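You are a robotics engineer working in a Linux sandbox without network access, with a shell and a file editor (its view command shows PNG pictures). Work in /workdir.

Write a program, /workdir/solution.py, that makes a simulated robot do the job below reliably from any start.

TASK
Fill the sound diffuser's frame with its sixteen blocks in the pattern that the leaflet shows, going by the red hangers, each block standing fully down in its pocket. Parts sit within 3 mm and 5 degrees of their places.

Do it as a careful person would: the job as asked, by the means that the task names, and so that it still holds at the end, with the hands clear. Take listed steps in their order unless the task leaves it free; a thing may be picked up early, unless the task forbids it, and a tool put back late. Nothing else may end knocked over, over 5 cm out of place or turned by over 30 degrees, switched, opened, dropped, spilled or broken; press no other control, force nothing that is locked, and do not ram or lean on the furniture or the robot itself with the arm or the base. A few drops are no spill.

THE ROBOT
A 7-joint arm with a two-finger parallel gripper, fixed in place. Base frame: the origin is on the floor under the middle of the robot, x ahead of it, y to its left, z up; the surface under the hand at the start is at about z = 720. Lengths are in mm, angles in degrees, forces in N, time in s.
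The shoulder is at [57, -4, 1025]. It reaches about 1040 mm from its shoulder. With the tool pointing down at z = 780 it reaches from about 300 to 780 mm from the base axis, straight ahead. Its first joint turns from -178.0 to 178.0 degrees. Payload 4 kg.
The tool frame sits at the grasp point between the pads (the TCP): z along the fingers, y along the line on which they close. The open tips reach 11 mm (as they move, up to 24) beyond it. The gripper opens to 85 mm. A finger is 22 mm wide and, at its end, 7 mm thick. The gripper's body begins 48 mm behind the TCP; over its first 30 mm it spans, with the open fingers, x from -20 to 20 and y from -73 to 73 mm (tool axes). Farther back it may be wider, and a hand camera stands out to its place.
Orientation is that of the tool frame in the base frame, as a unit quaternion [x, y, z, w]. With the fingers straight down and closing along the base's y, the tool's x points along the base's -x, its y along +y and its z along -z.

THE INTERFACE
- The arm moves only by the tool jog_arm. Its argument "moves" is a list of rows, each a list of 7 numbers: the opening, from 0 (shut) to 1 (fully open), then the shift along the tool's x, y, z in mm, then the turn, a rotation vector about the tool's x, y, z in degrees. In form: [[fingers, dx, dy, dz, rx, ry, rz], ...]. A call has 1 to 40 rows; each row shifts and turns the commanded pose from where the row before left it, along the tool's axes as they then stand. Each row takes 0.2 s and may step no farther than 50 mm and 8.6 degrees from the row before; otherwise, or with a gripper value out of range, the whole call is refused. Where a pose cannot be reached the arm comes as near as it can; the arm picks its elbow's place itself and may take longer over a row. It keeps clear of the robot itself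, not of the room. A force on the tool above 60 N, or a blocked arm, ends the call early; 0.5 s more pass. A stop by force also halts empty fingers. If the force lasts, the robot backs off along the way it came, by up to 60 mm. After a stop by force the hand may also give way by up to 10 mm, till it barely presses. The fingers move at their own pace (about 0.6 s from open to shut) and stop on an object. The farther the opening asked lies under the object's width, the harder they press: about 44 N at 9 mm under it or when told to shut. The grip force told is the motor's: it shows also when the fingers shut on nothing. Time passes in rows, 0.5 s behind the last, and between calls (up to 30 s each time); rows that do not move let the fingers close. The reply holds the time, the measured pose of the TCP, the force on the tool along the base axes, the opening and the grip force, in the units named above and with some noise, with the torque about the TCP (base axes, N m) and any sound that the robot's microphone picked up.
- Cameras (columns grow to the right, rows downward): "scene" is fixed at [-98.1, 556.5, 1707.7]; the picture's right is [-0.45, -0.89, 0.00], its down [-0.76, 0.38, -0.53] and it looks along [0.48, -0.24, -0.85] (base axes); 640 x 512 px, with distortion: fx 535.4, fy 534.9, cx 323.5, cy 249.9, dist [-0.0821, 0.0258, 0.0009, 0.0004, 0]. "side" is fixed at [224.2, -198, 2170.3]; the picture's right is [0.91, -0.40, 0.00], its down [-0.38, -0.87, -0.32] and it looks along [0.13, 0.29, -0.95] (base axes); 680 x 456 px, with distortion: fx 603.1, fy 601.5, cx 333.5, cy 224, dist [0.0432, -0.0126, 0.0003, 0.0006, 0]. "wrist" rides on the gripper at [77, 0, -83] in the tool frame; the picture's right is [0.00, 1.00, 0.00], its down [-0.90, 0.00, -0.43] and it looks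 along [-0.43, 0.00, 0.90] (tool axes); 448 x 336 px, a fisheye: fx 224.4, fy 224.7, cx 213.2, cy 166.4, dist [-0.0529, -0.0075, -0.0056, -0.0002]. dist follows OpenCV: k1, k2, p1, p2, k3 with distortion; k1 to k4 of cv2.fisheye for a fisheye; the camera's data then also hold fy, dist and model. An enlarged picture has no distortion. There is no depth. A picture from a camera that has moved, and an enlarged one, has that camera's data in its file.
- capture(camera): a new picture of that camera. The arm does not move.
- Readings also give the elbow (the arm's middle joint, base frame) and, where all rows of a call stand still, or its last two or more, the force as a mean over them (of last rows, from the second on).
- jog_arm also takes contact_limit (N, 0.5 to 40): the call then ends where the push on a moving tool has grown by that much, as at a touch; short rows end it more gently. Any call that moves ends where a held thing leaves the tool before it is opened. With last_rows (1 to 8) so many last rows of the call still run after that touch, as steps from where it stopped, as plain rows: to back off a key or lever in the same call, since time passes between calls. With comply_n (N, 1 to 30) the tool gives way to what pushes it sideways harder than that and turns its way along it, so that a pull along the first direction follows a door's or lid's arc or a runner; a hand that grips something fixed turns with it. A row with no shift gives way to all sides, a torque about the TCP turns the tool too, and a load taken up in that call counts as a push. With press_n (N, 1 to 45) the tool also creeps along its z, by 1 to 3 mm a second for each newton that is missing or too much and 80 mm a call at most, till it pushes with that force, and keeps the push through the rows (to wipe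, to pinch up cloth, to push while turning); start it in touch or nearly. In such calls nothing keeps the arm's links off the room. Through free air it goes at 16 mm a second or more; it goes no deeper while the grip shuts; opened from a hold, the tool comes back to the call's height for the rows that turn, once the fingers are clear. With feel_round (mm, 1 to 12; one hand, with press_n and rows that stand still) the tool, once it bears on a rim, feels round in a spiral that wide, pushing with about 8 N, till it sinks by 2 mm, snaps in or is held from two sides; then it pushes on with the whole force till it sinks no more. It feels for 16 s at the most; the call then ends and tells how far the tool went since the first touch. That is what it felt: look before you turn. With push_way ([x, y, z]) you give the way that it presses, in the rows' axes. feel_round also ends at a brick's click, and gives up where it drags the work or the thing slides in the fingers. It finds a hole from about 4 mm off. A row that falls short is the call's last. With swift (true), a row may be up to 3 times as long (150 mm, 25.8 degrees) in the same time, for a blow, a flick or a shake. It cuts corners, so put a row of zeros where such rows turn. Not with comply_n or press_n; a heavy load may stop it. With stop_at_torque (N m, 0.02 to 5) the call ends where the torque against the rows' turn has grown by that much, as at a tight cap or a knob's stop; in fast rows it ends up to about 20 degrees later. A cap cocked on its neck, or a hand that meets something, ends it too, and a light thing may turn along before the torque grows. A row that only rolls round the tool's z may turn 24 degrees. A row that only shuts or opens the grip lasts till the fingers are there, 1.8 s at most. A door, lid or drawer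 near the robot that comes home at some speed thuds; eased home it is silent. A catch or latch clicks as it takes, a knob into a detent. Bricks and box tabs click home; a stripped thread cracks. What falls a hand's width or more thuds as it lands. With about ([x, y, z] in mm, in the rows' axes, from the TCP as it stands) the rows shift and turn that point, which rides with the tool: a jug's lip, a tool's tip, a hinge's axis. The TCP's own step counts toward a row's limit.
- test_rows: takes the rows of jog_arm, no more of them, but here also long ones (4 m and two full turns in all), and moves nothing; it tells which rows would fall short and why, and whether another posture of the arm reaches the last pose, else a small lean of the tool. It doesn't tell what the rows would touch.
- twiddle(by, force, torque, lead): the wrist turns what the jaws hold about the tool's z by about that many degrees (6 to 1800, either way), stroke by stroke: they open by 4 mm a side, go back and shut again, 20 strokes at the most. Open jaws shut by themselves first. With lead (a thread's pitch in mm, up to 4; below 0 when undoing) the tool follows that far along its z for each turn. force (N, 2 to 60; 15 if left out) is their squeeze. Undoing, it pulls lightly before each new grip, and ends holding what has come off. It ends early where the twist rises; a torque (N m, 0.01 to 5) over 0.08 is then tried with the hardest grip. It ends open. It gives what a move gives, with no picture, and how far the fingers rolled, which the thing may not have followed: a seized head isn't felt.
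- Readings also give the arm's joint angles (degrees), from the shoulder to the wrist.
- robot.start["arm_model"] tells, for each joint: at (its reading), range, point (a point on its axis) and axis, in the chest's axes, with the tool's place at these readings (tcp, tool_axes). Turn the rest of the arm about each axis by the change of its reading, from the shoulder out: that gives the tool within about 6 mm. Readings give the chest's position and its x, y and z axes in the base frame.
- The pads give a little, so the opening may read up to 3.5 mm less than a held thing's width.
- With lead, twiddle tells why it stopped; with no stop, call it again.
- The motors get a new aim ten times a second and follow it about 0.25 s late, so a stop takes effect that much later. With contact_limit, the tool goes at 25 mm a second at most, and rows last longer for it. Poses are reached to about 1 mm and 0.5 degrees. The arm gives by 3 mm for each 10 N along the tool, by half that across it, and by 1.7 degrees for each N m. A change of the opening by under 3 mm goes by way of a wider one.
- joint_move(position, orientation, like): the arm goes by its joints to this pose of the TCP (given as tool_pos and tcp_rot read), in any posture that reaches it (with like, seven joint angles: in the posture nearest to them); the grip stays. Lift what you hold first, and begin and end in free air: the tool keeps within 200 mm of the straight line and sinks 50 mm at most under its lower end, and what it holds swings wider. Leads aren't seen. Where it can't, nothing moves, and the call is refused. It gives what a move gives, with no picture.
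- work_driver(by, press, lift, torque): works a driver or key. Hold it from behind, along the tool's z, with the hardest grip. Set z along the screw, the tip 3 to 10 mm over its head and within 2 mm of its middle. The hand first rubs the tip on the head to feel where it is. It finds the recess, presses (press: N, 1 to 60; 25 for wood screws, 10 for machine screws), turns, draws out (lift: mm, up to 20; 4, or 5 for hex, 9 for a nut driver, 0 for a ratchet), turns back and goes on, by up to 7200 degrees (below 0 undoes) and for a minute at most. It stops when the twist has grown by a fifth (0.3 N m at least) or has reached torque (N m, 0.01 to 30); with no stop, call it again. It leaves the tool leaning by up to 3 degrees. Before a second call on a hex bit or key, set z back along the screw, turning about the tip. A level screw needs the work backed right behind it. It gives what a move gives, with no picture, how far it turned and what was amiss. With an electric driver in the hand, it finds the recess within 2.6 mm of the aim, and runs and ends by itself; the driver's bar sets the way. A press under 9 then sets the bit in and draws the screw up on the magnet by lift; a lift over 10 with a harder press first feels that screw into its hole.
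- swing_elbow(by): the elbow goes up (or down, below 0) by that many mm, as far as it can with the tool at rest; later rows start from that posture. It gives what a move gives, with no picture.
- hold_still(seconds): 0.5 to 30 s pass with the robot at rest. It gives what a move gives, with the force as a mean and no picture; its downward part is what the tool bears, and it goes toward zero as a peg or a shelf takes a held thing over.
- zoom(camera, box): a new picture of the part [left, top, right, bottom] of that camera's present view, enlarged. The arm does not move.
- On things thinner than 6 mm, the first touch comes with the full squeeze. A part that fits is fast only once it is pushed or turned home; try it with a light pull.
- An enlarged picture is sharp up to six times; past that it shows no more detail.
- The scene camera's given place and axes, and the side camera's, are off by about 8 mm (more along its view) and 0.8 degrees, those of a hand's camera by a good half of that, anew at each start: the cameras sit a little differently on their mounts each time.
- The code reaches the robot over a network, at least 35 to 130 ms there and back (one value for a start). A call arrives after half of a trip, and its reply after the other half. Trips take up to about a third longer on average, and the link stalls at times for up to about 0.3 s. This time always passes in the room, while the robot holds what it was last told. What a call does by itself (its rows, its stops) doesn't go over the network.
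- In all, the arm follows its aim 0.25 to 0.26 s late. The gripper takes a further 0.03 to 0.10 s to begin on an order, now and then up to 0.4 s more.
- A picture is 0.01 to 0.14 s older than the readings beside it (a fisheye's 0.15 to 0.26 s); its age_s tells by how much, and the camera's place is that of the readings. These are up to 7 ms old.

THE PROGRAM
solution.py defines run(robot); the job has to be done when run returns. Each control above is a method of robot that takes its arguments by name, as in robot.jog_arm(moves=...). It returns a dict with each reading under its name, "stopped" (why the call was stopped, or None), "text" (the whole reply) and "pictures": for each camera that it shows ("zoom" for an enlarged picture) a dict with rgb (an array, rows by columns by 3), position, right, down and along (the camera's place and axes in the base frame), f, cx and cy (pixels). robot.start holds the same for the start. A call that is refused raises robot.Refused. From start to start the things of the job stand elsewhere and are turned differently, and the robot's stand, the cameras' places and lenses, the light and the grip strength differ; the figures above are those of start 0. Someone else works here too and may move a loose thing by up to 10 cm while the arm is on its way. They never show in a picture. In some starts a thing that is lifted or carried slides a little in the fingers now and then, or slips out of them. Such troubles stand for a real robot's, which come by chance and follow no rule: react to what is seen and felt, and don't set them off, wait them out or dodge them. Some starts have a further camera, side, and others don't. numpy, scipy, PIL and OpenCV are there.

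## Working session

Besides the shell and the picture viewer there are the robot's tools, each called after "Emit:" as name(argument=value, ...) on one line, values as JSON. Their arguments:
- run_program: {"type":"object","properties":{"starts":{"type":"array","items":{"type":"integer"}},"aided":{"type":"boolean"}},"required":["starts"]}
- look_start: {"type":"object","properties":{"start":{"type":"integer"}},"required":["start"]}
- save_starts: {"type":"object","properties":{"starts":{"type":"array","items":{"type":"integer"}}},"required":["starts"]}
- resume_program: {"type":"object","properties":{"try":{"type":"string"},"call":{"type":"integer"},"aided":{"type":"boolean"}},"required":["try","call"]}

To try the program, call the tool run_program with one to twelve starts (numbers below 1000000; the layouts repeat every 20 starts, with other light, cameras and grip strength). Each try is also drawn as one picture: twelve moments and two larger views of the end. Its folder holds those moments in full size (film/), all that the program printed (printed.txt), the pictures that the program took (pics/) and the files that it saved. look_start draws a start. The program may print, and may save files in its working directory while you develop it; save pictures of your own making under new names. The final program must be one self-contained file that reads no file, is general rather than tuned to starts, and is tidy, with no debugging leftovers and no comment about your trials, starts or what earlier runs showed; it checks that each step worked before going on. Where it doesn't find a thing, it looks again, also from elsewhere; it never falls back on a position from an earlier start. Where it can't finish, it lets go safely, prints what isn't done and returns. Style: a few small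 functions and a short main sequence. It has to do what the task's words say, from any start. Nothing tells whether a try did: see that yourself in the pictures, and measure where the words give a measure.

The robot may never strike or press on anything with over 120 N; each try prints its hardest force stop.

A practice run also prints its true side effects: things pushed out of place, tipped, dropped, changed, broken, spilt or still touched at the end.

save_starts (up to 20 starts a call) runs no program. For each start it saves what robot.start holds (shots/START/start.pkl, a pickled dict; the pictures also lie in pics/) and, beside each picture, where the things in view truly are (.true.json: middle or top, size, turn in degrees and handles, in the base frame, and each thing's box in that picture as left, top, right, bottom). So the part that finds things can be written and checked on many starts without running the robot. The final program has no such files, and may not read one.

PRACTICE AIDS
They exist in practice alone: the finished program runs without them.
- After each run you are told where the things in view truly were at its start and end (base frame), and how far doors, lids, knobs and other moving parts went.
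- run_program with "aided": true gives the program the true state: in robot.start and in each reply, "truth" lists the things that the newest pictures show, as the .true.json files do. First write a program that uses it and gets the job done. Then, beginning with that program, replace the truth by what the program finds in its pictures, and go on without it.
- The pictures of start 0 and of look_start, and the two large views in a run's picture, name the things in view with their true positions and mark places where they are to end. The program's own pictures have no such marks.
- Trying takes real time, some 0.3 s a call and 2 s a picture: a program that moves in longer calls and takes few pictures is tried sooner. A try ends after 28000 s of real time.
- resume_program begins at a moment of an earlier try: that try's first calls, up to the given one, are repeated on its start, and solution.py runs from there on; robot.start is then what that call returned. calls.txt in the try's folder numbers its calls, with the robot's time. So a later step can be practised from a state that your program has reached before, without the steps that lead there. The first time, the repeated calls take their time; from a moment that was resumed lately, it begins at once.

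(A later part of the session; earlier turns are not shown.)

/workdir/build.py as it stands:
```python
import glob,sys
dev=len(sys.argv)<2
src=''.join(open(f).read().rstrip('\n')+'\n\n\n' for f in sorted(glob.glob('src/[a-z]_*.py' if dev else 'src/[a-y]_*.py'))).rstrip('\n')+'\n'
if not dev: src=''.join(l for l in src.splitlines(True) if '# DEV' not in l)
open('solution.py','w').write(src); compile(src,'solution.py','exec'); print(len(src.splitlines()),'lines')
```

Emit:
run_program(starts=[140,141,142,143,147,149,150,151,153,154,156,159], aided=true)

```text
start 140: the program ran to its end; ended at 1391 s after 675 calls; force stops 0; side effects: none; picture: runs/014_start140/film.png
truly, at the start (base frame, mm): diffuser frame middle [492.0, 294.0, 736.0], turned -165.0 degrees; low diffuser block middle [600.0, -63.0, 735.0], turned -24.0 degrees; medium diffuser block middle [699.0, 112.0, 769.0], turned 48.0 degrees; short diffuser block middle [671.0, -93.0, 747.0], turned 126.0 degrees; tall diffuser block middle [832.0, 107.0, 781.0], turned 113.0 degrees; tall diffuser block middle [775.0, 139.0, 781.0], turned -43.0 degrees; short diffuser block middle [740.0, 20.0, 756.0], turned 131.0 degrees; medium diffuser block middle [721.0, 192.0, 769.0], turned -44.0 degrees; low diffuser block middle [583.0, 54.0, 741.0], turned -34.0 degrees; short diffuser block middle [194.0, 505.0, 756.0], turned -47.0 degrees; tall diffuser block middle [432.0, 529.0, 772.0], turned 123.0 degrees; low diffuser block middle [289.0, 373.0, 735.0], turned -24.0 degrees; medium diffuser block middle [340.0, 448.0, 760.0], turned 108.0 degrees; medium diffuser block middle [424.0, 613.0, 740.0], turned -84.0 degrees; low diffuser block middle [156.0, 550.0, 744.0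], turned 29.0 degrees; tall diffuser block middle [341.0, 732.0, 740.0], turned -32.0 degrees
truly, at the end (base frame, mm): diffuser frame middle [492.0, 294.0, 736.0], turned -165.0 degrees; low diffuser block middle [435.0, 244.0, 755.0], turned 15.0 degrees; medium diffuser block middle [534.0, 224.0, 780.0], turned 15.0 degrees; short diffuser block middle [490.0, 213.0, 767.0], turned 105.0 degrees; tall diffuser block middle [448.0, 201.0, 792.0], turned -165.0 degrees; tall diffuser block middle [511.0, 312.0, 792.0], turned 15.0 degrees; short diffuser block middle [411.0, 331.0, 767.0], turned -165.0 degrees; medium diffuser block middle [479.0, 256.0, 780.0], turned 15.0 degrees; low diffuser block middle [467.0, 299.0, 755.0], turned 16.0 degrees; short diffuser block middle [554.0, 323.0, 767.0], turned -75.0 degrees; tall diffuser block middle [566.0, 280.0, 792.0], turned 105.0 degrees; low diffuser block middle [577.0, 236.0, 755.0], turned -75.0 degrees; medium diffuser block middle [542.0, 367.0, 780.0], turned 105.0 degrees; medium diffuser block middle [424.0, 288.0, 780.0], turned 15.0 degrees; low diffuser block middle [499.0, 355.0, 755.0], turned -75.0 degrees; tall diffuser block middle [455.0, 343.0, 792.0], turned -165.0 degrees
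51 Looking again, because one of the cream blocks is not where it was seen before.
171 Looking again, because a block has slipped out of the fingers.
521 Looking again, because a block has slipped out of the fingers.
675 Done: all sixteen blocks stand in their pockets as the leaflet shows.
real 1629 cpu 147 robot 1390.4

start 141: the program ran to its end; ended at 938 s after 485 calls; force stops 0; side effects: none; picture: runs/014_start141/film.png
truly, at the start (base frame, mm): diffuser frame middle [418.0, -130.0, 736.0], turned -69.0 degrees; low diffuser block middle [420.0, -453.0, 744.0], turned -16.0 degrees; medium diffuser block middle [452.0, -371.0, 769.0], turned -102.0 degrees; short diffuser block middle [308.0, -510.0, 740.0], turned -82.0 degrees; tall diffuser block middle [621.0, -495.0, 772.0], turned -82.0 degrees; tall diffuser block middle [487.0, -449.0, 781.0], turned -40.0 degrees; short diffuser block middle [470.0, -526.0, 756.0], turned -94.0 degrees; medium diffuser block middle [626.0, -414.0, 760.0], turned -90.0 degrees; low diffuser block middle [412.0, -306.0, 735.0], turned -10.0 degrees; short diffuser block middle [369.0, 220.0, 756.0], turned -24.0 degrees; tall diffuser block middle [618.0, 87.0, 772.0], turned 89.0 degrees; low diffuser block middle [372.0, 98.0, 740.0], turned 90.0 degrees; medium diffuser block middle [429.0, 46.0, 740.0], turned -111.0 degrees; medium diffuser block middle [623.0, 175.0, 760.0], turned 113.0 degrees; low diffuser block middle [513.0, 403.0, 735.0], turned 90.0 degrees; tall diffuser block middle [660.0, 289.0, 772.0], turned 130.0 degrees
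truly, at the end (base frame, mm): diffuser frame middle [418.0, -130.0, 736.0], turned -69.0 degrees; low diffuser block middle [358.0, -129.0, 755.0], turned -69.0 degrees; medium diffuser block middle [484.0, -80.0, 780.0], turned 21.0 degrees; short diffuser block middle [383.0, -71.0, 767.0], turned 21.0 degrees; tall diffuser block middle [374.0, -172.0, 792.0], turned -69.0 degrees; tall diffuser block middle [425.0, -55.0, 792.0], turned 21.0 degrees; short diffuser block middle [390.0, -214.0, 767.0], turned -70.0 degrees; medium diffuser block middle [458.0, -139.0, 780.0], turned 21.0 degrees; low diffuser block middle [467.0, -39.0, 755.0], turned 111.0 degrees; short diffuser block middle [499.0, -123.0, 767.0], turned -69.0 degrees; tall diffuser block middle [516.0, -165.0, 792.0], turned 111.0 degrees; low diffuser block middle [474.0, -181.0, 755.0], turned -159.0 degrees; medium diffuser block middle [341.0, -87.0, 780.0], turned -69.0 degrees; medium diffuser block middle [432.0, -197.0, 780.0], turned -159.0 degrees; low diffuser block middle [416.0, -156.0, 755.0], turned 21.0 degrees; tall diffuser block middle [400.0, -113.0, 792.0], turned 112.0 degrees
485 Done: all sixteen blocks stand in their pockets as the leaflet shows.
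real 1134 cpu 66 robot 938.2

start 142: the program ran to its end; ended at 1107 s after 566 calls; force stops 0; side effects: none; picture: runs/014_start142/film.png
truly, at the start (base frame, mm): diffuser frame middle [417.0, 368.0, 736.0], turned 139.0 degrees; low diffuser block middle [571.0, 93.0, 744.0], turned -90.0 degrees; medium diffuser block middle [574.0, 211.0, 769.0], turned 50.0 degrees; short diffuser block middle [740.0, 3.0, 747.0], turned 105.0 degrees; tall diffuser block middle [774.0, 129.0, 781.0], turned -153.0 degrees; tall diffuser block middle [767.0, 284.0, 740.0], turned 50.0 degrees; short diffuser block middle [680.0, 139.0, 756.0], turned 93.0 degrees; medium diffuser block middle [585.0, 330.0, 740.0], turned -53.0 degrees; low diffuser block middle [490.0, 140.0, 740.0], turned 54.0 degrees; short diffuser block middle [133.0, 539.0, 756.0], turned 79.0 degrees; tall diffuser block middle [298.0, 654.0, 781.0], turned 46.0 degrees; low diffuser block middle [241.0, 522.0, 741.0], turned 153.0 degrees; medium diffuser block middle [328.0, 541.0, 760.0], turned 163.0 degrees; medium diffuser block middle [285.0, 734.0, 760.0], turned 135.0 degrees; low diffuser block middle [106.0, 688.0, 744.0], turned 136.0 degrees; tall diffuser block middle [217.0, 805.0, 772.0], turned -87.0 degrees
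truly, at the end (base frame, mm): diffuser frame middle [417.0, 368.0, 736.0], turned 139.0 degrees; low diffuser block middle [417.0, 264.0, 755.0], turned -41.0 degrees; medium diffuser block middle [506.0, 367.0, 780.0], turned 49.0 degrees; short diffuser block middle [413.0, 328.0, 767.0], turned 139.0 degrees; tall diffuser block middle [442.0, 362.0, 792.0], turned -131.0 degrees; tall diffuser block middle [447.0, 299.0, 792.0], turned 139.0 degrees; short diffuser block middle [476.0, 333.0, 767.0], turned 139.0 degrees; medium diffuser block middle [373.0, 421.0, 780.0], turned -40.0 degrees; low diffuser block middle [471.0, 396.0, 755.0], turned 139.0 degrees; short diffuser block middle [403.0, 455.0, 767.0], turned 49.0 degrees; tall diffuser block middle [437.0, 426.0, 792.0], turned 49.0 degrees; low diffuser block middle [345.0, 386.0, 755.0], turned 139.0 degrees; medium diffuser block middle [378.0, 358.0, 780.0], turned 139.0 degrees; medium diffuser block middle [383.0, 294.0, 780.0], turned -130.0 degrees; low diffuser block middle [407.0, 391.0, 755.0], turned 139.0 degrees; tall diffuser block middle [315.0, 353.0, 792.0], turned 139.0 degrees
566 Done: all sixteen blocks stand in their pockets as the leaflet shows.
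real 1366 cpu 107 robot 1106.5

start 143: the program ran to its end; ended at 976 s after 531 calls; force stops 0; side effects: none; picture: runs/014_start143/film.png
truly, at the start (base frame, mm): diffuser frame middle [450.0, -40.0, 736.0], turned 49.0 degrees; low diffuser block middle [432.0, -380.0, 744.0], turned 97.0 degrees; medium diffuser block middle [547.0, -278.0, 769.0], turned 22.0 degrees; short diffuser block middle [440.0, -451.0, 756.0], turned 60.0 degrees; tall diffuser block middle [685.0, -439.0, 772.0], turned 163.0 degrees; tall diffuser block middle [679.0, -353.0, 772.0], turned 169.0 degrees; short diffuser block middle [563.0, -418.0, 756.0], turned -169.0 degrees; medium diffuser block middle [634.0, -191.0, 740.0], turned -6.0 degrees; low diffuser block middle [350.0, -315.0, 735.0], turned 87.0 degrees; short diffuser block middle [490.0, 315.0, 756.0], turned 139.0 degrees; tall diffuser block middle [590.0, 151.0, 772.0], turned -149.0 degrees; low diffuser block middle [395.0, 211.0, 740.0], turned 81.0 degrees; medium diffuser block middle [503.0, 159.0, 740.0], turned 164.0 degrees; medium diffuser block middle [581.0, 300.0, 769.0], turned -6.0 degrees; low diffuser block middle [460.0, 416.0, 744.0], turned 143.0 degrees; tall diffuser block middle [745.0, 378.0, 772.0], turned 37.0 degrees
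truly, at the end (base frame, mm): diffuser frame middle [450.0, -40.0, 736.0], turned 49.0 degrees; low diffuser block middle [474.0, -31.0, 755.0], turned 139.0 degrees; medium diffuser block middle [449.0, -128.0, 780.0], turned 49.0 degrees; short diffuser block middle [414.0, -99.0, 767.0], turned 49.0 degrees; tall diffuser block middle [435.0, 63.0, 792.0], turned 139.0 degrees; tall diffuser block middle [444.0, -65.0, 792.0], turned 49.0 degrees; short diffuser block middle [405.0, 28.0, 767.0], turned -40.0 degrees; medium diffuser block middle [376.0, -5.0, 780.0], turned 49.0 degrees; low diffuser block middle [478.0, -94.0, 755.0], turned 49.0 degrees; short diffuser block middle [537.0, -26.0, 767.0], turned 49.0 degrees; tall diffuser block middle [508.0, -61.0, 792.0], turned 139.0 degrees; low diffuser block middle [347.0, -39.0, 755.0], turned 49.0 degrees; medium diffuser block middle [440.0, -1.0, 780.0], turned -41.0 degrees; medium diffuser block middle [503.0, 3.0, 780.0], turned -41.0 degrees; low diffuser block middle [469.0, 33.0, 755.0], turned -131.0 degrees; tall diffuser block middle [380.0, -69.0, 792.0], turned -41.0 degrees
531 Done: all sixteen blocks stand in their pockets as the leaflet shows.
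real 1204 cpu 73 robot 976.3

start 147: the program ran to its end; ended at 914 s after 495 calls; force stops 0; side effects: none; picture: runs/014_start147/film.png
truly, at the start (base frame, mm): diffuser frame middle [418.0, -25.0, 736.0], turned 42.0 degrees; low diffuser block middle [433.0, -362.0, 744.0], turned -100.0 degrees; medium diffuser block middle [476.0, -294.0, 769.0], turned -42.0 degrees; short diffuser block middle [402.0, -439.0, 756.0], turned -28.0 degrees; tall diffuser block middle [708.0, -460.0, 772.0], turned -21.0 degrees; tall diffuser block middle [666.0, -308.0, 772.0], turned -7.0 degrees; short diffuser block middle [520.0, -400.0, 756.0], turned 33.0 degrees; medium diffuser block middle [701.0, -245.0, 760.0], turned -18.0 degrees; low diffuser block middle [417.0, -239.0, 741.0], turned -100.0 degrees; short diffuser block middle [438.0, 334.0, 756.0], turned 106.0 degrees; tall diffuser block middle [643.0, 142.0, 740.0], turned 19.0 degrees; low diffuser block middle [461.0, 160.0, 735.0], turned 85.0 degrees; medium diffuser block middle [533.0, 171.0, 760.0], turned -151.0 degrees; medium diffuser block middle [591.0, 300.0, 769.0], turned -89.0 degrees; low diffuser block middle [422.0, 406.0, 744.0], turned -123.0 degrees; tall diffuser block middle [687.0, 402.0, 740.0], turned -86.0 degrees
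truly, at the end (base frame, mm): diffuser frame middle [418.0, -25.0, 736.0], turned 42.0 degrees; low diffuser block middle [442.0, -18.0, 755.0], turned 42.0 degrees; medium diffuser block middle [477.0, 12.0, 780.0], turned -48.0 degrees; short diffuser block middle [383.0, 49.0, 767.0], turned 43.0 degrees; tall diffuser block middle [346.0, -45.0, 792.0], turned -138.0 degrees; tall diffuser block middle [416.0, 79.0, 792.0], turned 42.0 degrees; short diffuser block middle [379.0, -15.0, 767.0], turned 42.0 degrees; medium diffuser block middle [349.0, 19.0, 780.0], turned 132.0 degrees; low diffuser block middle [446.0, 46.0, 755.0], turned -48.0 degrees; short diffuser block middle [506.0, -22.0, 767.0], turned 132.0 degrees; tall diffuser block middle [410.0, -48.0, 792.0], turned -138.0 degrees; low diffuser block middle [440.0, -82.0, 755.0], turned 42.0 degrees; medium diffuser block middle [407.0, -112.0, 780.0], turned 132.0 degrees; medium diffuser block middle [413.0, 15.0, 780.0], turned -48.0 degrees; low diffuser block middle [316.0, -12.0, 755.0], turned -138.0 degrees; tall diffuser block middle [473.0, -52.0, 792.0], turned -48.0 degrees
495 Done: all sixteen blocks stand in their pockets as the leaflet shows.
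real 1114 cpu 61 robot 913.9

start 149: the program ran to its end; ended at 1036 s after 500 calls; force stops 0; side effects: none; picture: runs/014_start149/film.png
truly, at the start (base frame, mm): diffuser frame middle [407.0, -57.0, 736.0], turned 75.0 degrees; low diffuser block middle [301.0, -397.0, 735.0], turned 148.0 degrees; medium diffuser block middle [466.0, -310.0, 769.0], turned -6.0 degrees; short diffuser block middle [399.0, -403.0, 756.0], turned 143.0 degrees; tall diffuser block middle [495.0, -437.0, 781.0], turned -26.0 degrees; tall diffuser block middle [546.0, -342.0, 781.0], turned -83.0 degrees; short diffuser block middle [572.0, -541.0, 747.0], turned -117.0 degrees; medium diffuser block middle [540.0, -266.0, 769.0], turned -84.0 degrees; low diffuser block middle [334.0, -306.0, 739.0], turned -75.0 degrees; short diffuser block middle [394.0, 267.0, 756.0], turned -84.0 degrees; tall diffuser block middle [647.0, 204.0, 740.0], turned 169.0 degrees; low diffuser block middle [352.0, 198.0, 741.0], turned 102.0 degrees; medium diffuser block middle [493.0, 241.0, 769.0], turned 49.0 degrees; medium diffuser block middle [546.0, 320.0, 769.0], turned -85.0 degrees; low diffuser block middle [374.0, 402.0, 744.0], turned 137.0 degrees; tall diffuser block middle [618.0, 352.0, 772.0], turned 57.0 degrees
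truly, at the end (base frame, mm): diffuser frame middle [407.0, -57.0, 736.0], turned 75.0 degrees; low diffuser block middle [391.0, 16.0, 755.0], turned 165.0 degrees; medium diffuser block middle [435.0, 5.0, 780.0], turned -14.0 degrees; short diffuser block middle [401.0, -126.0, 767.0], turned 165.0 degrees; tall diffuser block middle [413.0, -82.0, 792.0], turned -15.0 degrees; tall diffuser block middle [467.0, -50.0, 792.0], turned -104.0 degrees; short diffuser block middle [337.0, -15.0, 767.0], turned 165.0 degrees; medium diffuser block middle [381.0, -27.0, 780.0], turned -15.0 degrees; low diffuser block middle [423.0, -38.0, 755.0], turned -15.0 degrees; short diffuser block middle [478.0, -6.0, 767.0], turned -105.0 degrees; tall diffuser block middle [348.0, 28.0, 792.0], turned 75.0 degrees; low diffuser block middle [456.0, -93.0, 755.0], turned 165.0 degrees; medium diffuser block middle [445.0, -137.0, 780.0], turned -15.0 degrees; medium diffuser block middle [325.0, -59.0, 780.0], turned -104.0 degrees; low diffuser block middle [314.0, -102.0, 755.0], turned 76.0 degrees; tall diffuser block middle [358.0, -114.0, 792.0], turned -15.0 degrees
105 Looking again, because a block has slipped out of the fingers.
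500 Done: all sixteen blocks stand in their pockets as the leaflet shows.
real 1288 cpu 143 robot 1035.8

start 150: the program ran to its end; ended at 1024 s after 519 calls; force stops 0; side effects: none; picture: runs/014_start150/film.png
truly, at the start (base frame, mm): diffuser frame middle [448.0, -102.0, 736.0], turned 21.0 degrees; low diffuser block middle [434.0, -496.0, 744.0], turned -94.0 degrees; medium diffuser block middle [503.0, -454.0, 769.0], turned 0.0 degrees; short diffuser block middle [411.0, -558.0, 756.0], turned 48.0 degrees; tall diffuser block middle [537.0, -585.0, 781.0], turned -68.0 degrees; tall diffuser block middle [586.0, -493.0, 781.0], turned -87.0 degrees; short diffuser block middle [520.0, -513.0, 756.0], turned 109.0 degrees; medium diffuser block middle [622.0, -345.0, 760.0], turned -8.0 degrees; low diffuser block middle [438.0, -289.0, 735.0], turned 159.0 degrees; short diffuser block middle [486.0, 126.0, 756.0], turned 71.0 degrees; tall diffuser block middle [667.0, 71.0, 772.0], turned 34.0 degrees; low diffuser block middle [414.0, 110.0, 744.0], turned 74.0 degrees; medium diffuser block middle [551.0, 72.0, 769.0], turned -90.0 degrees; medium diffuser block middle [709.0, 166.0, 760.0], turned -51.0 degrees; low diffuser block middle [475.0, 366.0, 735.0], turned -131.0 degrees; tall diffuser block middle [774.0, 245.0, 772.0], turned 175.0 degrees
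truly, at the end (base frame, mm): diffuser frame middle [448.0, -102.0, 736.0], turned 21.0 degrees; low diffuser block middle [356.0, -53.0, 755.0], turned 21.0 degrees; medium diffuser block middle [405.0, -179.0, 780.0], turned -69.0 degrees; short diffuser block middle [415.0, -78.0, 767.0], turned 111.0 degrees; tall diffuser block middle [430.0, -120.0, 792.0], turned -69.0 degrees; tall diffuser block middle [489.0, -146.0, 792.0], turned -69.0 degrees; short diffuser block middle [389.0, -136.0, 767.0], turned -159.0 degrees; medium diffuser block middle [457.0, -62.0, 780.0], turned 21.0 degrees; low diffuser block middle [472.0, -104.0, 755.0], turned -159.0 degrees; short diffuser block middle [531.0, -130.0, 767.0], turned 111.0 degrees; tall diffuser block middle [482.0, -4.0, 792.0], turned 21.0 degrees; low diffuser block middle [498.0, -46.0, 755.0], turned 111.0 degrees; medium diffuser block middle [515.0, -87.0, 780.0], turned -159.0 degrees; medium diffuser block middle [398.0, -36.0, 780.0], turned -69.0 degrees; low diffuser block middle [447.0, -163.0, 755.0], turned -159.0 degrees; tall diffuser block middle [373.0, -94.0, 792.0], turned -159.0 degrees
519 Done: all sixteen blocks stand in their pockets as the leaflet shows.
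real 1229 cpu 103 robot 1023.5

start 151: the program ran to its end; ended at 810 s after 406 calls; force stops 0; side effects: none; picture: runs/014_start151/film.png
truly, at the start (base frame, mm): diffuser frame middle [511.0, -71.0, 736.0], turned 82.0 degrees; low diffuser block middle [369.0, -418.0, 735.0], turned -95.0 degrees; medium diffuser block middle [525.0, -284.0, 760.0], turned 123.0 degrees; short diffuser block middle [421.0, -490.0, 756.0], turned -55.0 degrees; tall diffuser block middle [596.0, -526.0, 781.0], turned -91.0 degrees; tall diffuser block middle [584.0, -459.0, 781.0], turned 157.0 degrees; short diffuser block middle [492.0, -501.0, 756.0], turned 50.0 degrees; medium diffuser block middle [641.0, -297.0, 760.0], turned 55.0 degrees; low diffuser block middle [347.0, -216.0, 735.0], turned 3.0 degrees; short diffuser block middle [458.0, 221.0, 756.0], turned -100.0 degrees; tall diffuser block middle [667.0, 92.0, 772.0], turned -167.0 degrees; low diffuser block middle [470.0, 120.0, 744.0], turned -66.0 degrees; medium diffuser block middle [536.0, 129.0, 769.0], turned -168.0 degrees; medium diffuser block middle [670.0, 179.0, 760.0], turned -8.0 degrees; low diffuser block middle [457.0, 325.0, 744.0], turned 129.0 degrees; tall diffuser block middle [625.0, 263.0, 781.0], turned -11.0 degrees
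truly, at the end (base frame, mm): diffuser frame middle [511.0, -71.0, 736.0], turned 82.0 degrees; low diffuser block middle [487.0, 1.0, 755.0], turned -8.0 degrees; medium diffuser block middle [532.0, -6.0, 780.0], turned 172.0 degrees; short diffuser block middle [514.0, -139.0, 767.0], turned -8.0 degrees; tall diffuser block middle [443.0, 6.0, 792.0], turned 82.0 degrees; tall diffuser block middle [470.0, -134.0, 792.0], turned -98.0 degrees; short diffuser block middle [476.0, -89.0, 767.0], turned 82.0 degrees; medium diffuser block middle [431.0, -83.0, 780.0], turned 82.0 degrees; low diffuser block middle [565.0, -101.0, 755.0], turned -8.0 degrees; short diffuser block middle [577.0, -11.0, 767.0], turned -98.0 degrees; tall diffuser block middle [571.0, -56.0, 792.0], turned 172.0 degrees; low diffuser block middle [526.0, -50.0, 755.0], turned -97.0 degrees; medium diffuser block middle [559.0, -145.0, 780.0], turned 172.0 degrees; medium diffuser block middle [482.0, -44.0, 780.0], turned -98.0 degrees; low diffuser block middle [424.0, -128.0, 755.0], turned 82.0 degrees; tall diffuser block middle [520.0, -95.0, 792.0], turned -8.0 degrees
406 Done: all sixteen blocks stand in their pockets as the leaflet shows.
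real 1009 cpu 78 robot 810.2

start 153: the program ran to its end; ended at 952 s after 485 calls; force stops 0; side effects: none; picture: runs/014_start153/film.png
truly, at the start (base frame, mm): diffuser frame middle [497.0, -6.0, 736.0], turned 90.0 degrees; low diffuser block middle [450.0, -298.0, 744.0], turned 78.0 degrees; medium diffuser block middle [540.0, -178.0, 760.0], turned 81.0 degrees; short diffuser block middle [328.0, -311.0, 747.0], turned -158.0 degrees; tall diffuser block middle [596.0, -426.0, 781.0], turned -91.0 degrees; tall diffuser block middle [596.0, -350.0, 781.0], turned -88.0 degrees; short diffuser block middle [528.0, -381.0, 756.0], turned 110.0 degrees; medium diffuser block middle [610.0, -195.0, 760.0], turned -112.0 degrees; low diffuser block middle [351.0, -233.0, 735.0], turned -101.0 degrees; short diffuser block middle [390.0, 327.0, 752.0], turned 108.0 degrees; tall diffuser block middle [679.0, 298.0, 748.0], turned -69.0 degrees; low diffuser block middle [492.0, 144.0, 735.0], turned -162.0 degrees; medium diffuser block middle [497.0, 247.0, 769.0], turned -142.0 degrees; medium diffuser block middle [556.0, 336.0, 769.0], turned -101.0 degrees; low diffuser block middle [365.0, 399.0, 735.0], turned 12.0 degrees; tall diffuser block middle [545.0, 511.0, 772.0], turned 52.0 degrees
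truly, at the end (base frame, mm): diffuser frame middle [497.0, -5.0, 736.0], turned 90.0 degrees; low diffuser block middle [464.0, 63.0, 755.0], turned 90.0 degrees; medium diffuser block middle [509.0, 62.0, 780.0], turned 90.0 degrees; short diffuser block middle [553.0, 62.0, 767.0], turned -91.0 degrees; tall diffuser block middle [508.0, -28.0, 792.0], turned -90.0 degrees; tall diffuser block middle [553.0, 17.0, 792.0], turned 0.0 degrees; short diffuser block middle [463.0, -27.0, 767.0], turned 90.0 degrees; medium diffuser block middle [464.0, 18.0, 780.0], turned -90.0 degrees; low diffuser block middle [553.0, -28.0, 755.0], turned -1.0 degrees; short diffuser block middle [507.0, -73.0, 767.0], turned 0.0 degrees; tall diffuser block middle [419.0, 63.0, 792.0], turned -1.0 degrees; low diffuser block middle [509.0, 17.0, 755.0], turned 90.0 degrees; medium diffuser block middle [553.0, -73.0, 780.0], turned 179.0 degrees; medium diffuser block middle [418.0, -27.0, 780.0], turned 180.0 degrees; low diffuser block middle [417.0, -72.0, 755.0], turned -91.0 degrees; tall diffuser block middle [463.0, -72.0, 792.0], turned 0.0 degrees
485 Done: all sixteen blocks stand in their pockets as the leaflet shows.
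real 1201 cpu 81 robot 951.6

start 154: the program ran to its end; ended at 946 s after 503 calls; force stops 0; side effects: none; picture: runs/014_start154/film.png
truly, at the start (base frame, mm): diffuser frame middle [478.0, 288.0, 736.0], turned 141.0 degrees; low diffuser block middle [652.0, 42.0, 744.0], turned -128.0 degrees; medium diffuser block middle [679.0, 117.0, 769.0], turned -147.0 degrees; short diffuser block middle [602.0, -25.0, 747.0], turned -23.0 degrees; tall diffuser block middle [910.0, 26.0, 740.0], turned 56.0 degrees; tall diffuser block middle [849.0, 213.0, 740.0], turned 57.0 degrees; short diffuser block middle [787.0, 29.0, 756.0], turned -162.0 degrees; medium diffuser block middle [703.0, 255.0, 760.0], turned 150.0 degrees; low diffuser block middle [582.0, 84.0, 744.0], turned 0.0 degrees; short diffuser block middle [212.0, 477.0, 756.0], turned -53.0 degrees; tall diffuser block middle [393.0, 561.0, 781.0], turned 12.0 degrees; low diffuser block middle [155.0, 401.0, 735.0], turned -125.0 degrees; medium diffuser block middle [378.0, 452.0, 740.0], turned -123.0 degrees; medium diffuser block middle [289.0, 573.0, 769.0], turned 100.0 degrees; low diffuser block middle [75.0, 513.0, 735.0], turned 57.0 degrees; tall diffuser block middle [202.0, 702.0, 772.0], turned 36.0 degrees
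truly, at the end (base frame, mm): diffuser frame middle [478.0, 288.0, 736.0], turned 141.0 degrees; low diffuser block middle [480.0, 185.0, 755.0], turned -129.0 degrees; medium diffuser block middle [433.0, 341.0, 780.0], turned -129.0 degrees; short diffuser block middle [537.0, 255.0, 767.0], turned 51.0 degrees; tall diffuser block middle [376.0, 271.0, 792.0], turned -129.0 degrees; tall diffuser block middle [509.0, 220.0, 792.0], turned 141.0 degrees; short diffuser block middle [410.0, 242.0, 767.0], turned -39.0 degrees; medium diffuser block middle [439.0, 277.0, 780.0], turned 141.0 degrees; low diffuser block middle [404.0, 305.0, 755.0], turned 51.0 degrees; short diffuser block middle [461.0, 375.0, 767.0], turned -39.0 degrees; tall diffuser block middle [496.0, 347.0, 792.0], turned -39.0 degrees; low diffuser block middle [531.0, 318.0, 755.0], turned -129.0 degrees; medium diffuser block middle [445.0, 214.0, 780.0], turned -39.0 degrees; medium diffuser block middle [565.0, 289.0, 780.0], turned 140.0 degrees; low diffuser block middle [467.0, 312.0, 755.0], turned 51.0 degrees; tall diffuser block middle [502.0, 283.0, 792.0], turned 140.0 degrees
503 Done: all sixteen blocks stand in their pockets as the leaflet shows.
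real 1146 cpu 75 robot 946.2

start 156: the program ran to its end; ended at 1000 s after 521 calls; force stops 0; side effects: none; picture: runs/014_start156/film.png
truly, at the start (base frame, mm): diffuser frame middle [412.0, 25.0, 736.0], turned -77.0 degrees; low diffuser block middle [434.0, -384.0, 744.0], turned -98.0 degrees; medium diffuser block middle [466.0, -278.0, 769.0], turned -85.0 degrees; short diffuser block middle [543.0, -553.0, 747.0], turned -8.0 degrees; tall diffuser block middle [765.0, -422.0, 772.0], turned -162.0 degrees; tall diffuser block middle [587.0, -345.0, 781.0], turned -84.0 degrees; short diffuser block middle [462.0, -501.0, 747.0], turned 150.0 degrees; medium diffuser block middle [656.0, -342.0, 760.0], turned 174.0 degrees; low diffuser block middle [401.0, -237.0, 741.0], turned 134.0 degrees; short diffuser block middle [367.0, 353.0, 747.0], turned 74.0 degrees; tall diffuser block middle [596.0, 244.0, 781.0], turned -87.0 degrees; low diffuser block middle [429.0, 188.0, 740.0], turned -28.0 degrees; medium diffuser block middle [514.0, 294.0, 769.0], turned -149.0 degrees; medium diffuser block middle [616.0, 349.0, 769.0], turned -125.0 degrees; low diffuser block middle [448.0, 438.0, 741.0], turned 97.0 degrees; tall diffuser block middle [627.0, 491.0, 772.0], turned -77.0 degrees
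truly, at the end (base frame, mm): diffuser frame middle [412.0, 25.0, 736.0], turned -77.0 degrees; low diffuser block middle [405.0, 1.0, 755.0], turned -77.0 degrees; medium diffuser block middle [483.0, 65.0, 780.0], turned -77.0 degrees; short diffuser block middle [372.0, -54.0, 767.0], turned -77.0 degrees; tall diffuser block middle [362.0, -9.0, 792.0], turned 103.0 degrees; tall diffuser block middle [429.0, 99.0, 792.0], turned -76.0 degrees; short diffuser block middle [385.0, 88.0, 767.0], turned -167.0 degrees; medium diffuser block middle [341.0, 78.0, 780.0], turned -167.0 degrees; low diffuser block middle [473.0, 108.0, 755.0], turned -167.0 degrees; short diffuser block middle [493.0, 21.0, 767.0], turned 13.0 degrees; tall diffuser block middle [504.0, -23.0, 792.0], turned -77.0 degrees; low diffuser block middle [459.0, -33.0, 755.0], turned 103.0 degrees; medium diffuser block middle [449.0, 11.0, 780.0], turned -167.0 degrees; medium diffuser block middle [416.0, -43.0, 780.0], turned -167.0 degrees; low diffuser block middle [352.0, 34.0, 755.0], turned 13.0 degrees; tall diffuser block middle [395.0, 45.0, 792.0], turned -77.0 degrees
153 Looking again, because one of the orange blocks is not where it was seen before.
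521 Done: all sixteen blocks stand in their pockets as the leaflet shows.
real 1235 cpu 93 robot 999.9

start 159: the program ran to its end; ended at 1095 s after 542 calls; force stops 0; side effects: none; picture: runs/014_start159/film.png
truly, at the start (base frame, mm): diffuser frame middle [390.0, -119.0, 736.0], turned -98.0 degrees; low diffuser block middle [375.0, -424.0, 744.0], turned -52.0 degrees; medium diffuser block middle [438.0, -384.0, 769.0], turned -173.0 degrees; short diffuser block middle [405.0, -579.0, 752.0], turned 78.0 degrees; tall diffuser block middle [519.0, -669.0, 772.0], turned -117.0 degrees; tall diffuser block middle [662.0, -448.0, 740.0], turned 138.0 degrees; short diffuser block middle [470.0, -526.0, 756.0], turned -94.0 degrees; medium diffuser block middle [610.0, -404.0, 760.0], turned 15.0 degrees; low diffuser block middle [374.0, -319.0, 739.0], turned -166.0 degrees; short diffuser block middle [377.0, 156.0, 756.0], turned 173.0 degrees; tall diffuser block middle [491.0, 33.0, 740.0], turned -152.0 degrees; low diffuser block middle [278.0, 37.0, 735.0], turned 17.0 degrees; medium diffuser block middle [403.0, 42.0, 760.0], turned 83.0 degrees; medium diffuser block middle [570.0, 214.0, 769.0], turned -155.0 degrees; low diffuser block middle [376.0, 239.0, 744.0], turned -131.0 degrees; tall diffuser block middle [526.0, 310.0, 781.0], turned -99.0 degrees
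truly, at the end (base frame, mm): diffuser frame middle [390.0, -119.0, 736.0], turned -98.0 degrees; low diffuser block middle [376.0, -139.0, 755.0], turned 83.0 degrees; medium diffuser block middle [420.0, -145.0, 780.0], turned -98.0 degrees; short diffuser block middle [326.0, -178.0, 767.0], turned -97.0 degrees; tall diffuser block middle [381.0, -94.0, 792.0], turned 173.0 degrees; tall diffuser block middle [331.0, -133.0, 792.0], turned 172.0 degrees; short diffuser block middle [426.0, -100.0, 767.0], turned -7.0 degrees; medium diffuser block middle [343.0, -44.0, 780.0], turned 83.0 degrees; low diffuser block middle [477.0, -62.0, 755.0], turned -8.0 degrees; short diffuser block middle [465.0, -151.0, 767.0], turned 173.0 degrees; tall diffuser block middle [432.0, -56.0, 792.0], turned -98.0 degrees; low diffuser block middle [337.0, -89.0, 755.0], turned -7.0 degrees; medium diffuser block middle [471.0, -106.0, 780.0], turned 82.0 degrees; medium diffuser block middle [370.0, -184.0, 780.0], turned 172.0 degrees; low diffuser block middle [414.0, -190.0, 755.0], turned 173.0 degrees; tall diffuser block middle [459.0, -196.0, 792.0], turned -98.0 degrees
542 Done: all sixteen blocks stand in their pockets as the leaflet shows.
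real 1319 cpu 77 robot 1095.2
```

```bash
cd /workdir; python chk.py 014; grep -h -E "SOUND|STOP|REFUSED" runs/014*/log.txt | head -30; cp -r src src_v7; python build.py final; python lint.py; awk 'length>120' solution.py; grep -n -i -E "note\(|DEV|open\(|pickle|truth|start [0-9]|trial" solution.py
```

```text
014_start140 15 listed, worst 1.2 mm, unlisted cells ['o'] OK frame moved [0. 0.] 0.0
014_start141 15 listed, worst 1.2 mm, unlisted cells ['o'] OK frame moved [0. 0.] 0.0
014_start142 15 listed, worst 1.4 mm, unlisted cells ['o'] OK frame moved [0. 0.] 0.0
014_start143 15 listed, worst 1.1 mm, unlisted cells ['o'] OK frame moved [0. 0.] 0.0
014_start147 15 listed, worst 1.4 mm, unlisted cells ['o'] OK frame moved [0. 0.] 0.0
014_start149 15 listed, worst 1.4 mm, unlisted cells ['o'] OK frame moved [0. 0.] 0.0
014_start150 15 listed, worst 1.6 mm, unlisted cells ['o'] OK frame moved [0. 0.] 0.0
014_start151 15 listed, worst 1.8 mm, unlisted cells ['o'] OK frame moved [0. 0.] 0.0
014_start153 15 listed, worst 1.6 mm, unlisted cells ['o'] OK frame moved [0. 1.] 0.0
014_start154 15 listed, worst 1.6 mm, unlisted cells ['o'] OK frame moved [0. 0.] 0.0
014_start156 15 listed, worst 1.0 mm, unlisted cells ['o'] OK frame moved [0. 0.] 0.0
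014_start159 15 listed, worst 1.6 mm, unlisted cells ['o'] OK frame moved [0. 0.] 0.0
 171  372.8 STOP stopped in row 16: the held thing left the tool; the commanded pose is now the measured one
 521 1072.8 STOP stopped in row 15: the held thing left the tool; the commanded pose is now the measured one
 542 1054.3 REFUSED joint_move it found no way there; nothing moved
 105  254.9 STOP stopped in row 17: the held thing left the tool; the commanded pose is now the measured one
1564 lines
unused top ['run']
find_blocks 30 lines
146 functions
262:    def develop(self, tint, mount_error=np.eye(4)):
1148:    def develop(self, views):
1149:        return [view.develop(self.tint, np.eye(4) if self.mount_error is None else self.mount_error) for view in views]
1162:        return view if self.tint is None else self.develop([view])[0]
1204:        scene.develop(table_tint([scene], bench.bearing))
1218:    return bench.develop(views)
1233:        bench.develop(views)
1234:        return bench.develop(close)
```

```bash
cd /workdir; sed -n 150,400p src/d_fit.py; cat src/e_find.py
```

```text
    sigma bounds the shifts along and the turns about the group's axes.
    """
    for reach in reaches:
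        boxes = [part.at(T @ part.T) for part in parts]
        matches = [match_edges(view, boxes, others, reach, guide)
                   for view, guide in zip(views, guides or [None] * len(views))]
        found = [(apply(inv(T), np.tile(view.eye, (ok.sum(), 1))), apply(inv(T), points[ok]), planes[ok] @ T[:3, :3])
                 for view, (points, planes, ok) in zip(views, matches)]
        eyes, points, planes = (np.vstack(column) for column in zip(*found))
        count = sum(len(ok) for _, _, ok in matches)
        if len(points) < 8:
            return Fit(T, 0.0)

        def misses(step):
            return np.sum((apply(pose(step[:3], step[3:]), points) - eyes) * planes, axis=1)

        scale = norm(planes, axis=1)
        step = robust_step(misses, np.asarray(sigma, float), max(0.5, reach * np.median(scale) / 4))
        T = T @ pose(step[:3], step[3:])
    return Fit(T, np.sum(abs(misses(step)) < np.maximum(0.8, 0.6 * scale)) / max(count, 20))


# ---------------------------------------------------------------- finding the table, the leaflet and the frame

LEVEL = np.array([1, 1, 0, 0, 0, 1.0])
CELLS = list(itertools.product(range(4), repeat=2))
RIM = Box(pose((0, 0, FRAME_HALF[2])), FRAME_HALF * [1, 1, 0.001])
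SLAB = Box(pose(-Z * 1.5), FRAME_HALF - Z * 1.5)
DIVIDERS = [Box(turned(Z * turn) @ pose((x, 0, 8.75)), np.array([2, 88, 4.75]))
            for turn in (0, 90) for x in (-PITCH, 0, PITCH)]
HANGERS = [Box(pose((x, -109, 2 - FRAME_HALF[2])), np.array([13.0, 11, 2])) for x in (-49, 49)]
SHEET = Box(pose(Z * 3.5, X * LEAFLET_LEAN) @ pose((0, LEAFLET_HALF[1], 0)), LEAFLET_HALF, "leaflet")
PLAN = Box(SHEET.T @ pose(PLAN_MIDDLE), FRAME_HALF * [PLAN_SCALE, PLAN_SCALE, 0])
STAND = Box(pose((0, 120, 25)), np.array([LEAFLET_HALF[0], 90, 25]))


def placed(T, parts):
    return [part.at(T @ part.T) for part in parts]


def cell_place(cell):
    """The middle of a pocket, by its column and row, in the frame's axes; the hangers are beside row 0."""
    return np.array([cell[0] - 1.5, cell[1] - 1.5, 0]) * PITCH


def seat(cell, kind):
    """A block fully down in its pocket, in the frame's axes."""
    return block(kind, pose(cell_place(cell) + Z * (FRAME_HALF[2] - POCKET_DEPTH + HEIGHT[kind] / 2)))


def table_box(bare):
    (x, y), (width, depth), angle = cv2.minAreaRect(bare[:, :2].astype(np.float32))
    return Box(pose((x, y, TABLE_Z - 1), Z * angle), np.array([width / 2 + 10, depth / 2 + 10, 1]))


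def bare_table(views):
    """The points of a 10 mm grid at which bare table is seen."""
    points = grid((-1300, 1300), (-1300, 1300), 10, TABLE_Z)
    votes = sum(sample(view.maps["table"] * view.clear, view.project(points)) for view in views)
    bare = cv2.morphologyEx((votes > 0.9).astype(np.uint8).reshape(261, 261), cv2.MORPH_OPEN, np.ones((3, 3)))
    count, labels, stats, _ = cv2.connectedComponentsWithStats(bare)
    if count < 2:
        raise Trouble("the table is not in view")
    large = (labels > 0) & (stats[labels, cv2.CC_STAT_AREA] > 0.08 * stats[1:, cv2.CC_STAT_AREA].max())
    table = table_box(points[large.ravel()])
    return points[(bare.ravel() > 0) & (abs(apply(inv(table.T), points)) <= table.half + 1).all(1)]


def over(table, step):
    """Points all over the table."""
    return apply(table.T, grid((-table.half[0], table.half[0]), (-table.half[1], table.half[1]), step, 1))


def find_leaflet(views, table):
    """The level pose of the middle of the leaflet's lower edge."""
    images = [evidence(view, "leaflet") for view in views]
    places = over(table, 70)[:, None]
    yaws = heading(places)[..., None] * Z + np.outer(np.arange(-150, -20, 20), Z)
    T = climb(lambda P: coverage(views, images, P @ SHEET.T, SHEET.half, 9), pose(places, yaws).reshape(-1, 4, 4),
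              LEVEL * [30, 30, 0, 0, 0, 9])
    fits = [align(views, [SHEET, PLAN], T @ pose(X * shift), LEVEL * [20, 20, 0, 0, 0, 4], (12, 7, 4, 3))
            for shift in (-15, 0, 15)]
    fit = max(fits, key=lambda fit: fit.support)
    note('leaflet', T[:3, 3].round(), fit.T[:3, 3].round(), np.round([f.support for f in fits], 2))  # DEV
    if fit.support < 0.3:
        raise Trouble("the leaflet is not found")
    return fit.T


def find_plan(view, leaflet):
    """The pose of the leaflet's view from above, up to quarter turns, and how far its rim stands out from the paper."""
    ring = np.vstack([apply(turned(Z * turn), grid((-1, 1), (1, 1), 0.1, 0)) for turn in QUARTERS])
    points = np.vstack([ring * size * FRAME_HALF[0] * PLAN_SCALE for size in (0.93, 0.97, 1.04, 1.08)])
    light = tints(view.rgb)[2]

    def contrast(poses):
        seen = sample(light, view.project(points @ poses[:, :3, :3].transpose(0, 2, 1) + poses[:, None, :3, 3]))
        inside, outside = np.split(seen, 2, axis=1)
        return np.mean(np.minimum(outside - inside, 0.6), axis=1)

    poses = leaflet @ PLAN.T @ pose(grid((-30, 30), (-30, 30), 3, 0))
    T = climb(contrast, poses, np.array([3, 3, 3, 1.5, 1.5, 1.5]), rounds=20)
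    return T, contrast(T[None])[0]


def printed_colour(view, T, middle, half):
    """The colour in which the plan with pose T shows a square of the frame."""
    patch = (middle * [1, 1, 0] + grid((-half, half), (-half, half), 2, 0)) * PLAN_SCALE
    return np.median(sample(view.rgb, view.project(apply(T, patch))), axis=0)


def read_plan(view, leaflet):
    """The kind of block that the leaflet's view from above shows in each cell, going by the hangers in it."""
    T, contrast = find_plan(view, leaflet)
    poses = [T @ turned(Z * turn) for turn in QUARTERS]
    redness = [min(tints(printed_colour(view, P, hanger.middle, 5))[0] for hanger in HANGERS) for P in poses]
    T, margins = poses[np.argmax(redness)], [contrast - 0.25, max(redness) - sorted(redness)[-2]]
    red, _, light = tints(np.array([printed_colour(view, T, cell_place(cell), 10) for cell in CELLS]))
    plan, left = {}, list(range(len(CELLS)))
    for kind, trait in (("teal", -red), ("cream", light), ("orange", red + light)):
        left.sort(key=lambda k: -trait[k])
        margins.append(trait[left[3]] - trait[left[4]])
        plan.update({CELLS[k]: kind for k in left[:4]})
        left = left[4:]
    if min(margins) < 0.15:
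        raise Trouble("the leaflet's plan is not legible")
    return {**plan, **{CELLS[k]: "brown" for k in left}}


def without(views, images, boxes, table, margin):
    """The images, with nothing speaking for a thing in the boxes' outlines or off the table."""
    return [np.minimum(image, view.outline([table]) * (1 - view.outline(boxes, margin)))
            for view, image in zip(views, images)]


def find_frame(views, table, leaflet, contents):
    """The rough pose of the frame with these blocks in it; that of an empty one holds up to quarter turns."""
    def images(kind):
        return without(views, [evidence(view, kind) for view in views], placed(leaflet, [SHEET, STAND]), table, 5)

    maps = {kind: images(kind) for kind in {"frame", *(box.kind for box in contents)}}

    def score(poses):
        return coverage(views, maps["frame"], poses, FRAME_HALF, 9) + sum(
            3 * coverage(views, maps[box.kind], poses @ box.T, box.half, 2) for box in contents)

    places = over(table, 30) + Z * FRAME_HALF[2]
    places = places[np.argsort(-coverage(views, maps["frame"], pose(places), FRAME_HALF, 9))[:80]]
    poses = pose(places[:, None], np.outer(np.arange(0, 360, 15), Z)).reshape(-1, 4, 4)
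    return climb(score, poses, LEVEL * [12, 12, 0, 0, 0, 7], keep=20)


def fit_camera(views, frame, reaches):
    """The hand camera's error on its mount and the frame's pose that suit the pictures, and their support.

    The long reaches go by the frame's outline and only shift the camera; the short ones go by the frame's rim.
    """
    error = np.eye(4)
    for reach in reaches:
        found, count, fine = [], 0, reach < 5
        for view in views:
            view.T = view.stated @ error
            if fine:
                points, planes, ok = match_edges(view, placed(frame, [RIM]), (), reach)
            else:
                guide = cv2.GaussianBlur(1 - view.maps["table"], (0, 0), 1)
                points, planes, ok = match_edges(view, [Box(frame, FRAME_HALF)], (), reach, guide)
            found.append((inv(view.T) @ frame, apply(inv(frame), points[ok]), planes[ok] @ view.T[:3, :3]))
            count += len(ok)

        def misses(step):
            back, on = inv(pose(step[:3], step[3:6])), pose(step[6:9], step[9:])
            return np.concatenate([np.sum(apply(back @ T @ on, points) * planes, 1) for T, points, planes in found])

        step = robust_step(misses, np.array([10, 10, 10, fine, fine, fine, 20, 20, 0, 0, 0, 10]), max(0.5, reach / 4))
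        error, frame = error @ pose(step[:3], step[3:6]), frame @ pose(step[6:9], step[9:])
    return error, Fit(frame, np.sum(abs(misses(step)) < 0.8) / max(count, 600))


def calibrate(views, frame):
    """The hand camera's error on its mount, and the frame's pose, from pictures of the frame from many sides."""
    reaches = (25, 14, 9, 7, 4, 2.5, 1.5, 1.5)
    error, fit = max((fit_camera(views, frame, reaches[k:]) for k in range(3)), key=lambda pair: pair[1].support)
    note('calibration', round(fit.support, 2))  # DEV
    if fit.support < 0.75:
        raise Trouble("the pictures of the frame do not agree")
    return error, fit.T


def turn_to_hangers(views, frame):
    """The frame's pose turned so that the hangers lie on its -y side."""
    poses = frame @ turned(np.outer(QUARTERS, Z))
    images = [view.maps["hanger"] * view.clear for view in views]
    red = sum(coverage(views, images, poses @ hanger.T, hanger.half) for hanger in HANGERS)
    if red.max() <= 3 * np.sort(red)[-2] + 5e-4:
        raise Trouble("the hangers are not seen")
    return poses[red.argmax()]


# ---------------------------------------------------------------- finding the blocks

def upper_side(T):
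    """The axis of a block with pose T that points up the most."""
    k = abs(T[2, :3]).argmax()
    return np.eye(3)[k] * np.sign(T[2, k])


def foot(poses, half):
    return poses[..., 2, 3] - abs(poses[..., 2, :3]) @ half


def rested(poses, half, ceiling):
    """The poses moved up or down so that a box's lowest corner lies between the table and the ceiling."""
    low = foot(poses, half)
    return pose(np.outer(np.clip(low, TABLE_Z, ceiling) - low, Z)) @ poses


def laid_flat(box, lean, height):
    """The block's pose flat on the table or a board, if it is within that lean and height of it; else None."""
    up = box.T[:3, :3] @ upper_side(box.T)
    T = nudged(box.T, np.r_[0, 0, 0, unit(np.cross(up, Z)) * angle_between(up, Z)])
    drop = min((level - foot(T, box.half) for level in (TABLE_Z, TABLE_Z + BOARD)), key=abs)
    return pose(Z * drop) @ T if angle_between(up, Z) < lean and abs(drop) < height else None


def fit_edges(views, box, others, reaches):
    """The block's best fit to the edges near it; it counts as resting flat unless they speak against that."""
    parts = [box.at(np.eye(4))]
    free = align(views, parts, box.T, [3, 3, 3, 5, 5, 5], reaches, others)
    for T in (laid_flat(box.at(free.T), 8, 4.5), laid_flat(box, 8, 4.5)):
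        if T is not None:
            up = abs(upper_side(T))
            flat = align(views, parts, T, np.r_[3 - 3 * up, 5 * up], reaches[1:], others)
            if flat.support > free.support - 0.06:
                return flat
    return free


def fit_block(views, images, kind, seed, others, level):
    """The block that best explains what is seen round the seed, and how well it does.

    Upright and lying blocks are tried, from flat ones that rest no higher than the level to ones that lean anyhow.
    """
    half, random = block(kind, None).half, np.random.default_rng(0)
    shown = sorted((k for k, view in enumerate(views) if view.sees(seed[None])[0]),
                   key=lambda k: norm(views[k].eye - seed))[:6]
    views, images, fits = [views[k] for k in shown], [images[k] for k in shown], [(None, 0.0)]
    rests = (0, level, 0), (9, level, 0.08), (30, TRAVEL_Z, 0.17)
    for (sway, ceiling, doubt), lean in itertools.product(rests, (0, 90)):
        if len(views) < 2 or fits[-1][1] > 1.42:
            break
        turns = turned(np.outer(random.uniform(0, 180, 200), Z) + random.normal(size=(200, 3)) * sway)
        turns = turns @ turned(X * lean) @ turned(np.outer(random.uniform(0, 90, 200) * (sway > 0), Z))
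        poses = rested(pose(seed + random.normal(size=(200, 3)) * 14) @ turns, half, ceiling)
        T = climb(lambda P: coverage(views, images, rested(P, half, ceiling), half, 4), poses,
                  np.array([6, 6, 4, min(sway, 8), min(sway, 8), 10.0]), rounds=9, keep=8)
        fit = fit_edges(views, block(kind, rested(T[None], half, ceiling)[0]), others, (4, 3, 2))
        box = block(kind, fit.T)
        if distance(box, others) > -6 and foot(box.T, half) > TABLE_Z - 5:
            fits.append((box, min(share(views, images, box), 0.6) + fit.support - doubt - 0.08 * (lean > 0)))
    return max(fits, key=lambda fit: fit[1])


class Ballot:
    """Places all over and above the table, for which the pictures vote; nearer pictures count for more."""

    def __init__(self, views, table):
        self.places = (over(table, 12) + np.outer([18, 31, 42, 58, 75, 95, 120, 145], Z)[:, None]).reshape(-1, 3)
        self.pixels = [view.project(self.places) for view in views]
        self.weights = [(450 / norm(self.places - view.eye, axis=1)) ** 2 for view in views]
        self.turnout = self.count([view.clear for view in views]) + 0.7

    def count(self, images):
        return sum(weight * sample(image, uv) for image, uv, weight in zip(images, self.pixels, self.weights))

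    def votes(self, images):
        return self.count([cv2.GaussianBlur(image, (0, 0), 2) for image in images]) / self.turnout


def find_blocks(views, table, leaflet, frame, seated):
    """The blocks besides the seated ones, and the places where a block is only half made out, likeliest first."""
    ballot, paper, found, doubts = Ballot(views, table), placed(leaflet, [SHEET]), [], []
    on_frame = (abs(apply(inv(frame), ballot.places))[:, :2] < FRAME_HALF[0] + 10).all(1)
    floor = Box(frame @ pose(-Z * POCKET_DEPTH / 2), FRAME_HALF - Z * POCKET_DEPTH / 2)

    def known(kind):
        return [box for box in seated + found if box.kind == kind]

    for (region, level), kind in itertools.product(((~on_frame, TABLE_Z + BOARD), (on_frame, TRAVEL_Z)),
                                                   ("teal", "orange", "brown", "cream")):
        plain, untried = [evidence(view, kind) for view in views], region.copy()
        for _ in range(9):
            if len(known(kind)) >= 4:
                break
            images = without(views, plain, paper + known(kind), table, 2)
            votes = untried * ballot.votes(images)
            if votes.max() < 0.12:
                break
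            seed = ballot.places[votes.argmax()]
            untried &= norm((ballot.places - seed) * [1, 1, 0.5], axis=1) > 25
            box, quality = fit_block(views, images, kind, seed, seated + found + [floor], level)
            if quality > 0.8:
                found.append(box)
            if quality < 1.1:
                doubts.append((quality + votes.max(), quality > 0.8, kind, seed))
            note(kind, seed.round(), votes.max().round(2), box and box.middle.round(), np.round(quality, 2))  # DEV
    for box in found:
        box.T = fit_edges(views, box, [other for other in seated + found if other is not box], (3, 2, 2)).T
    doubts.sort(key=lambda doubt: -doubt[0])
    return found, [seed for _, accepted, kind, seed in doubts if accepted or len(known(kind)) < 4]
```

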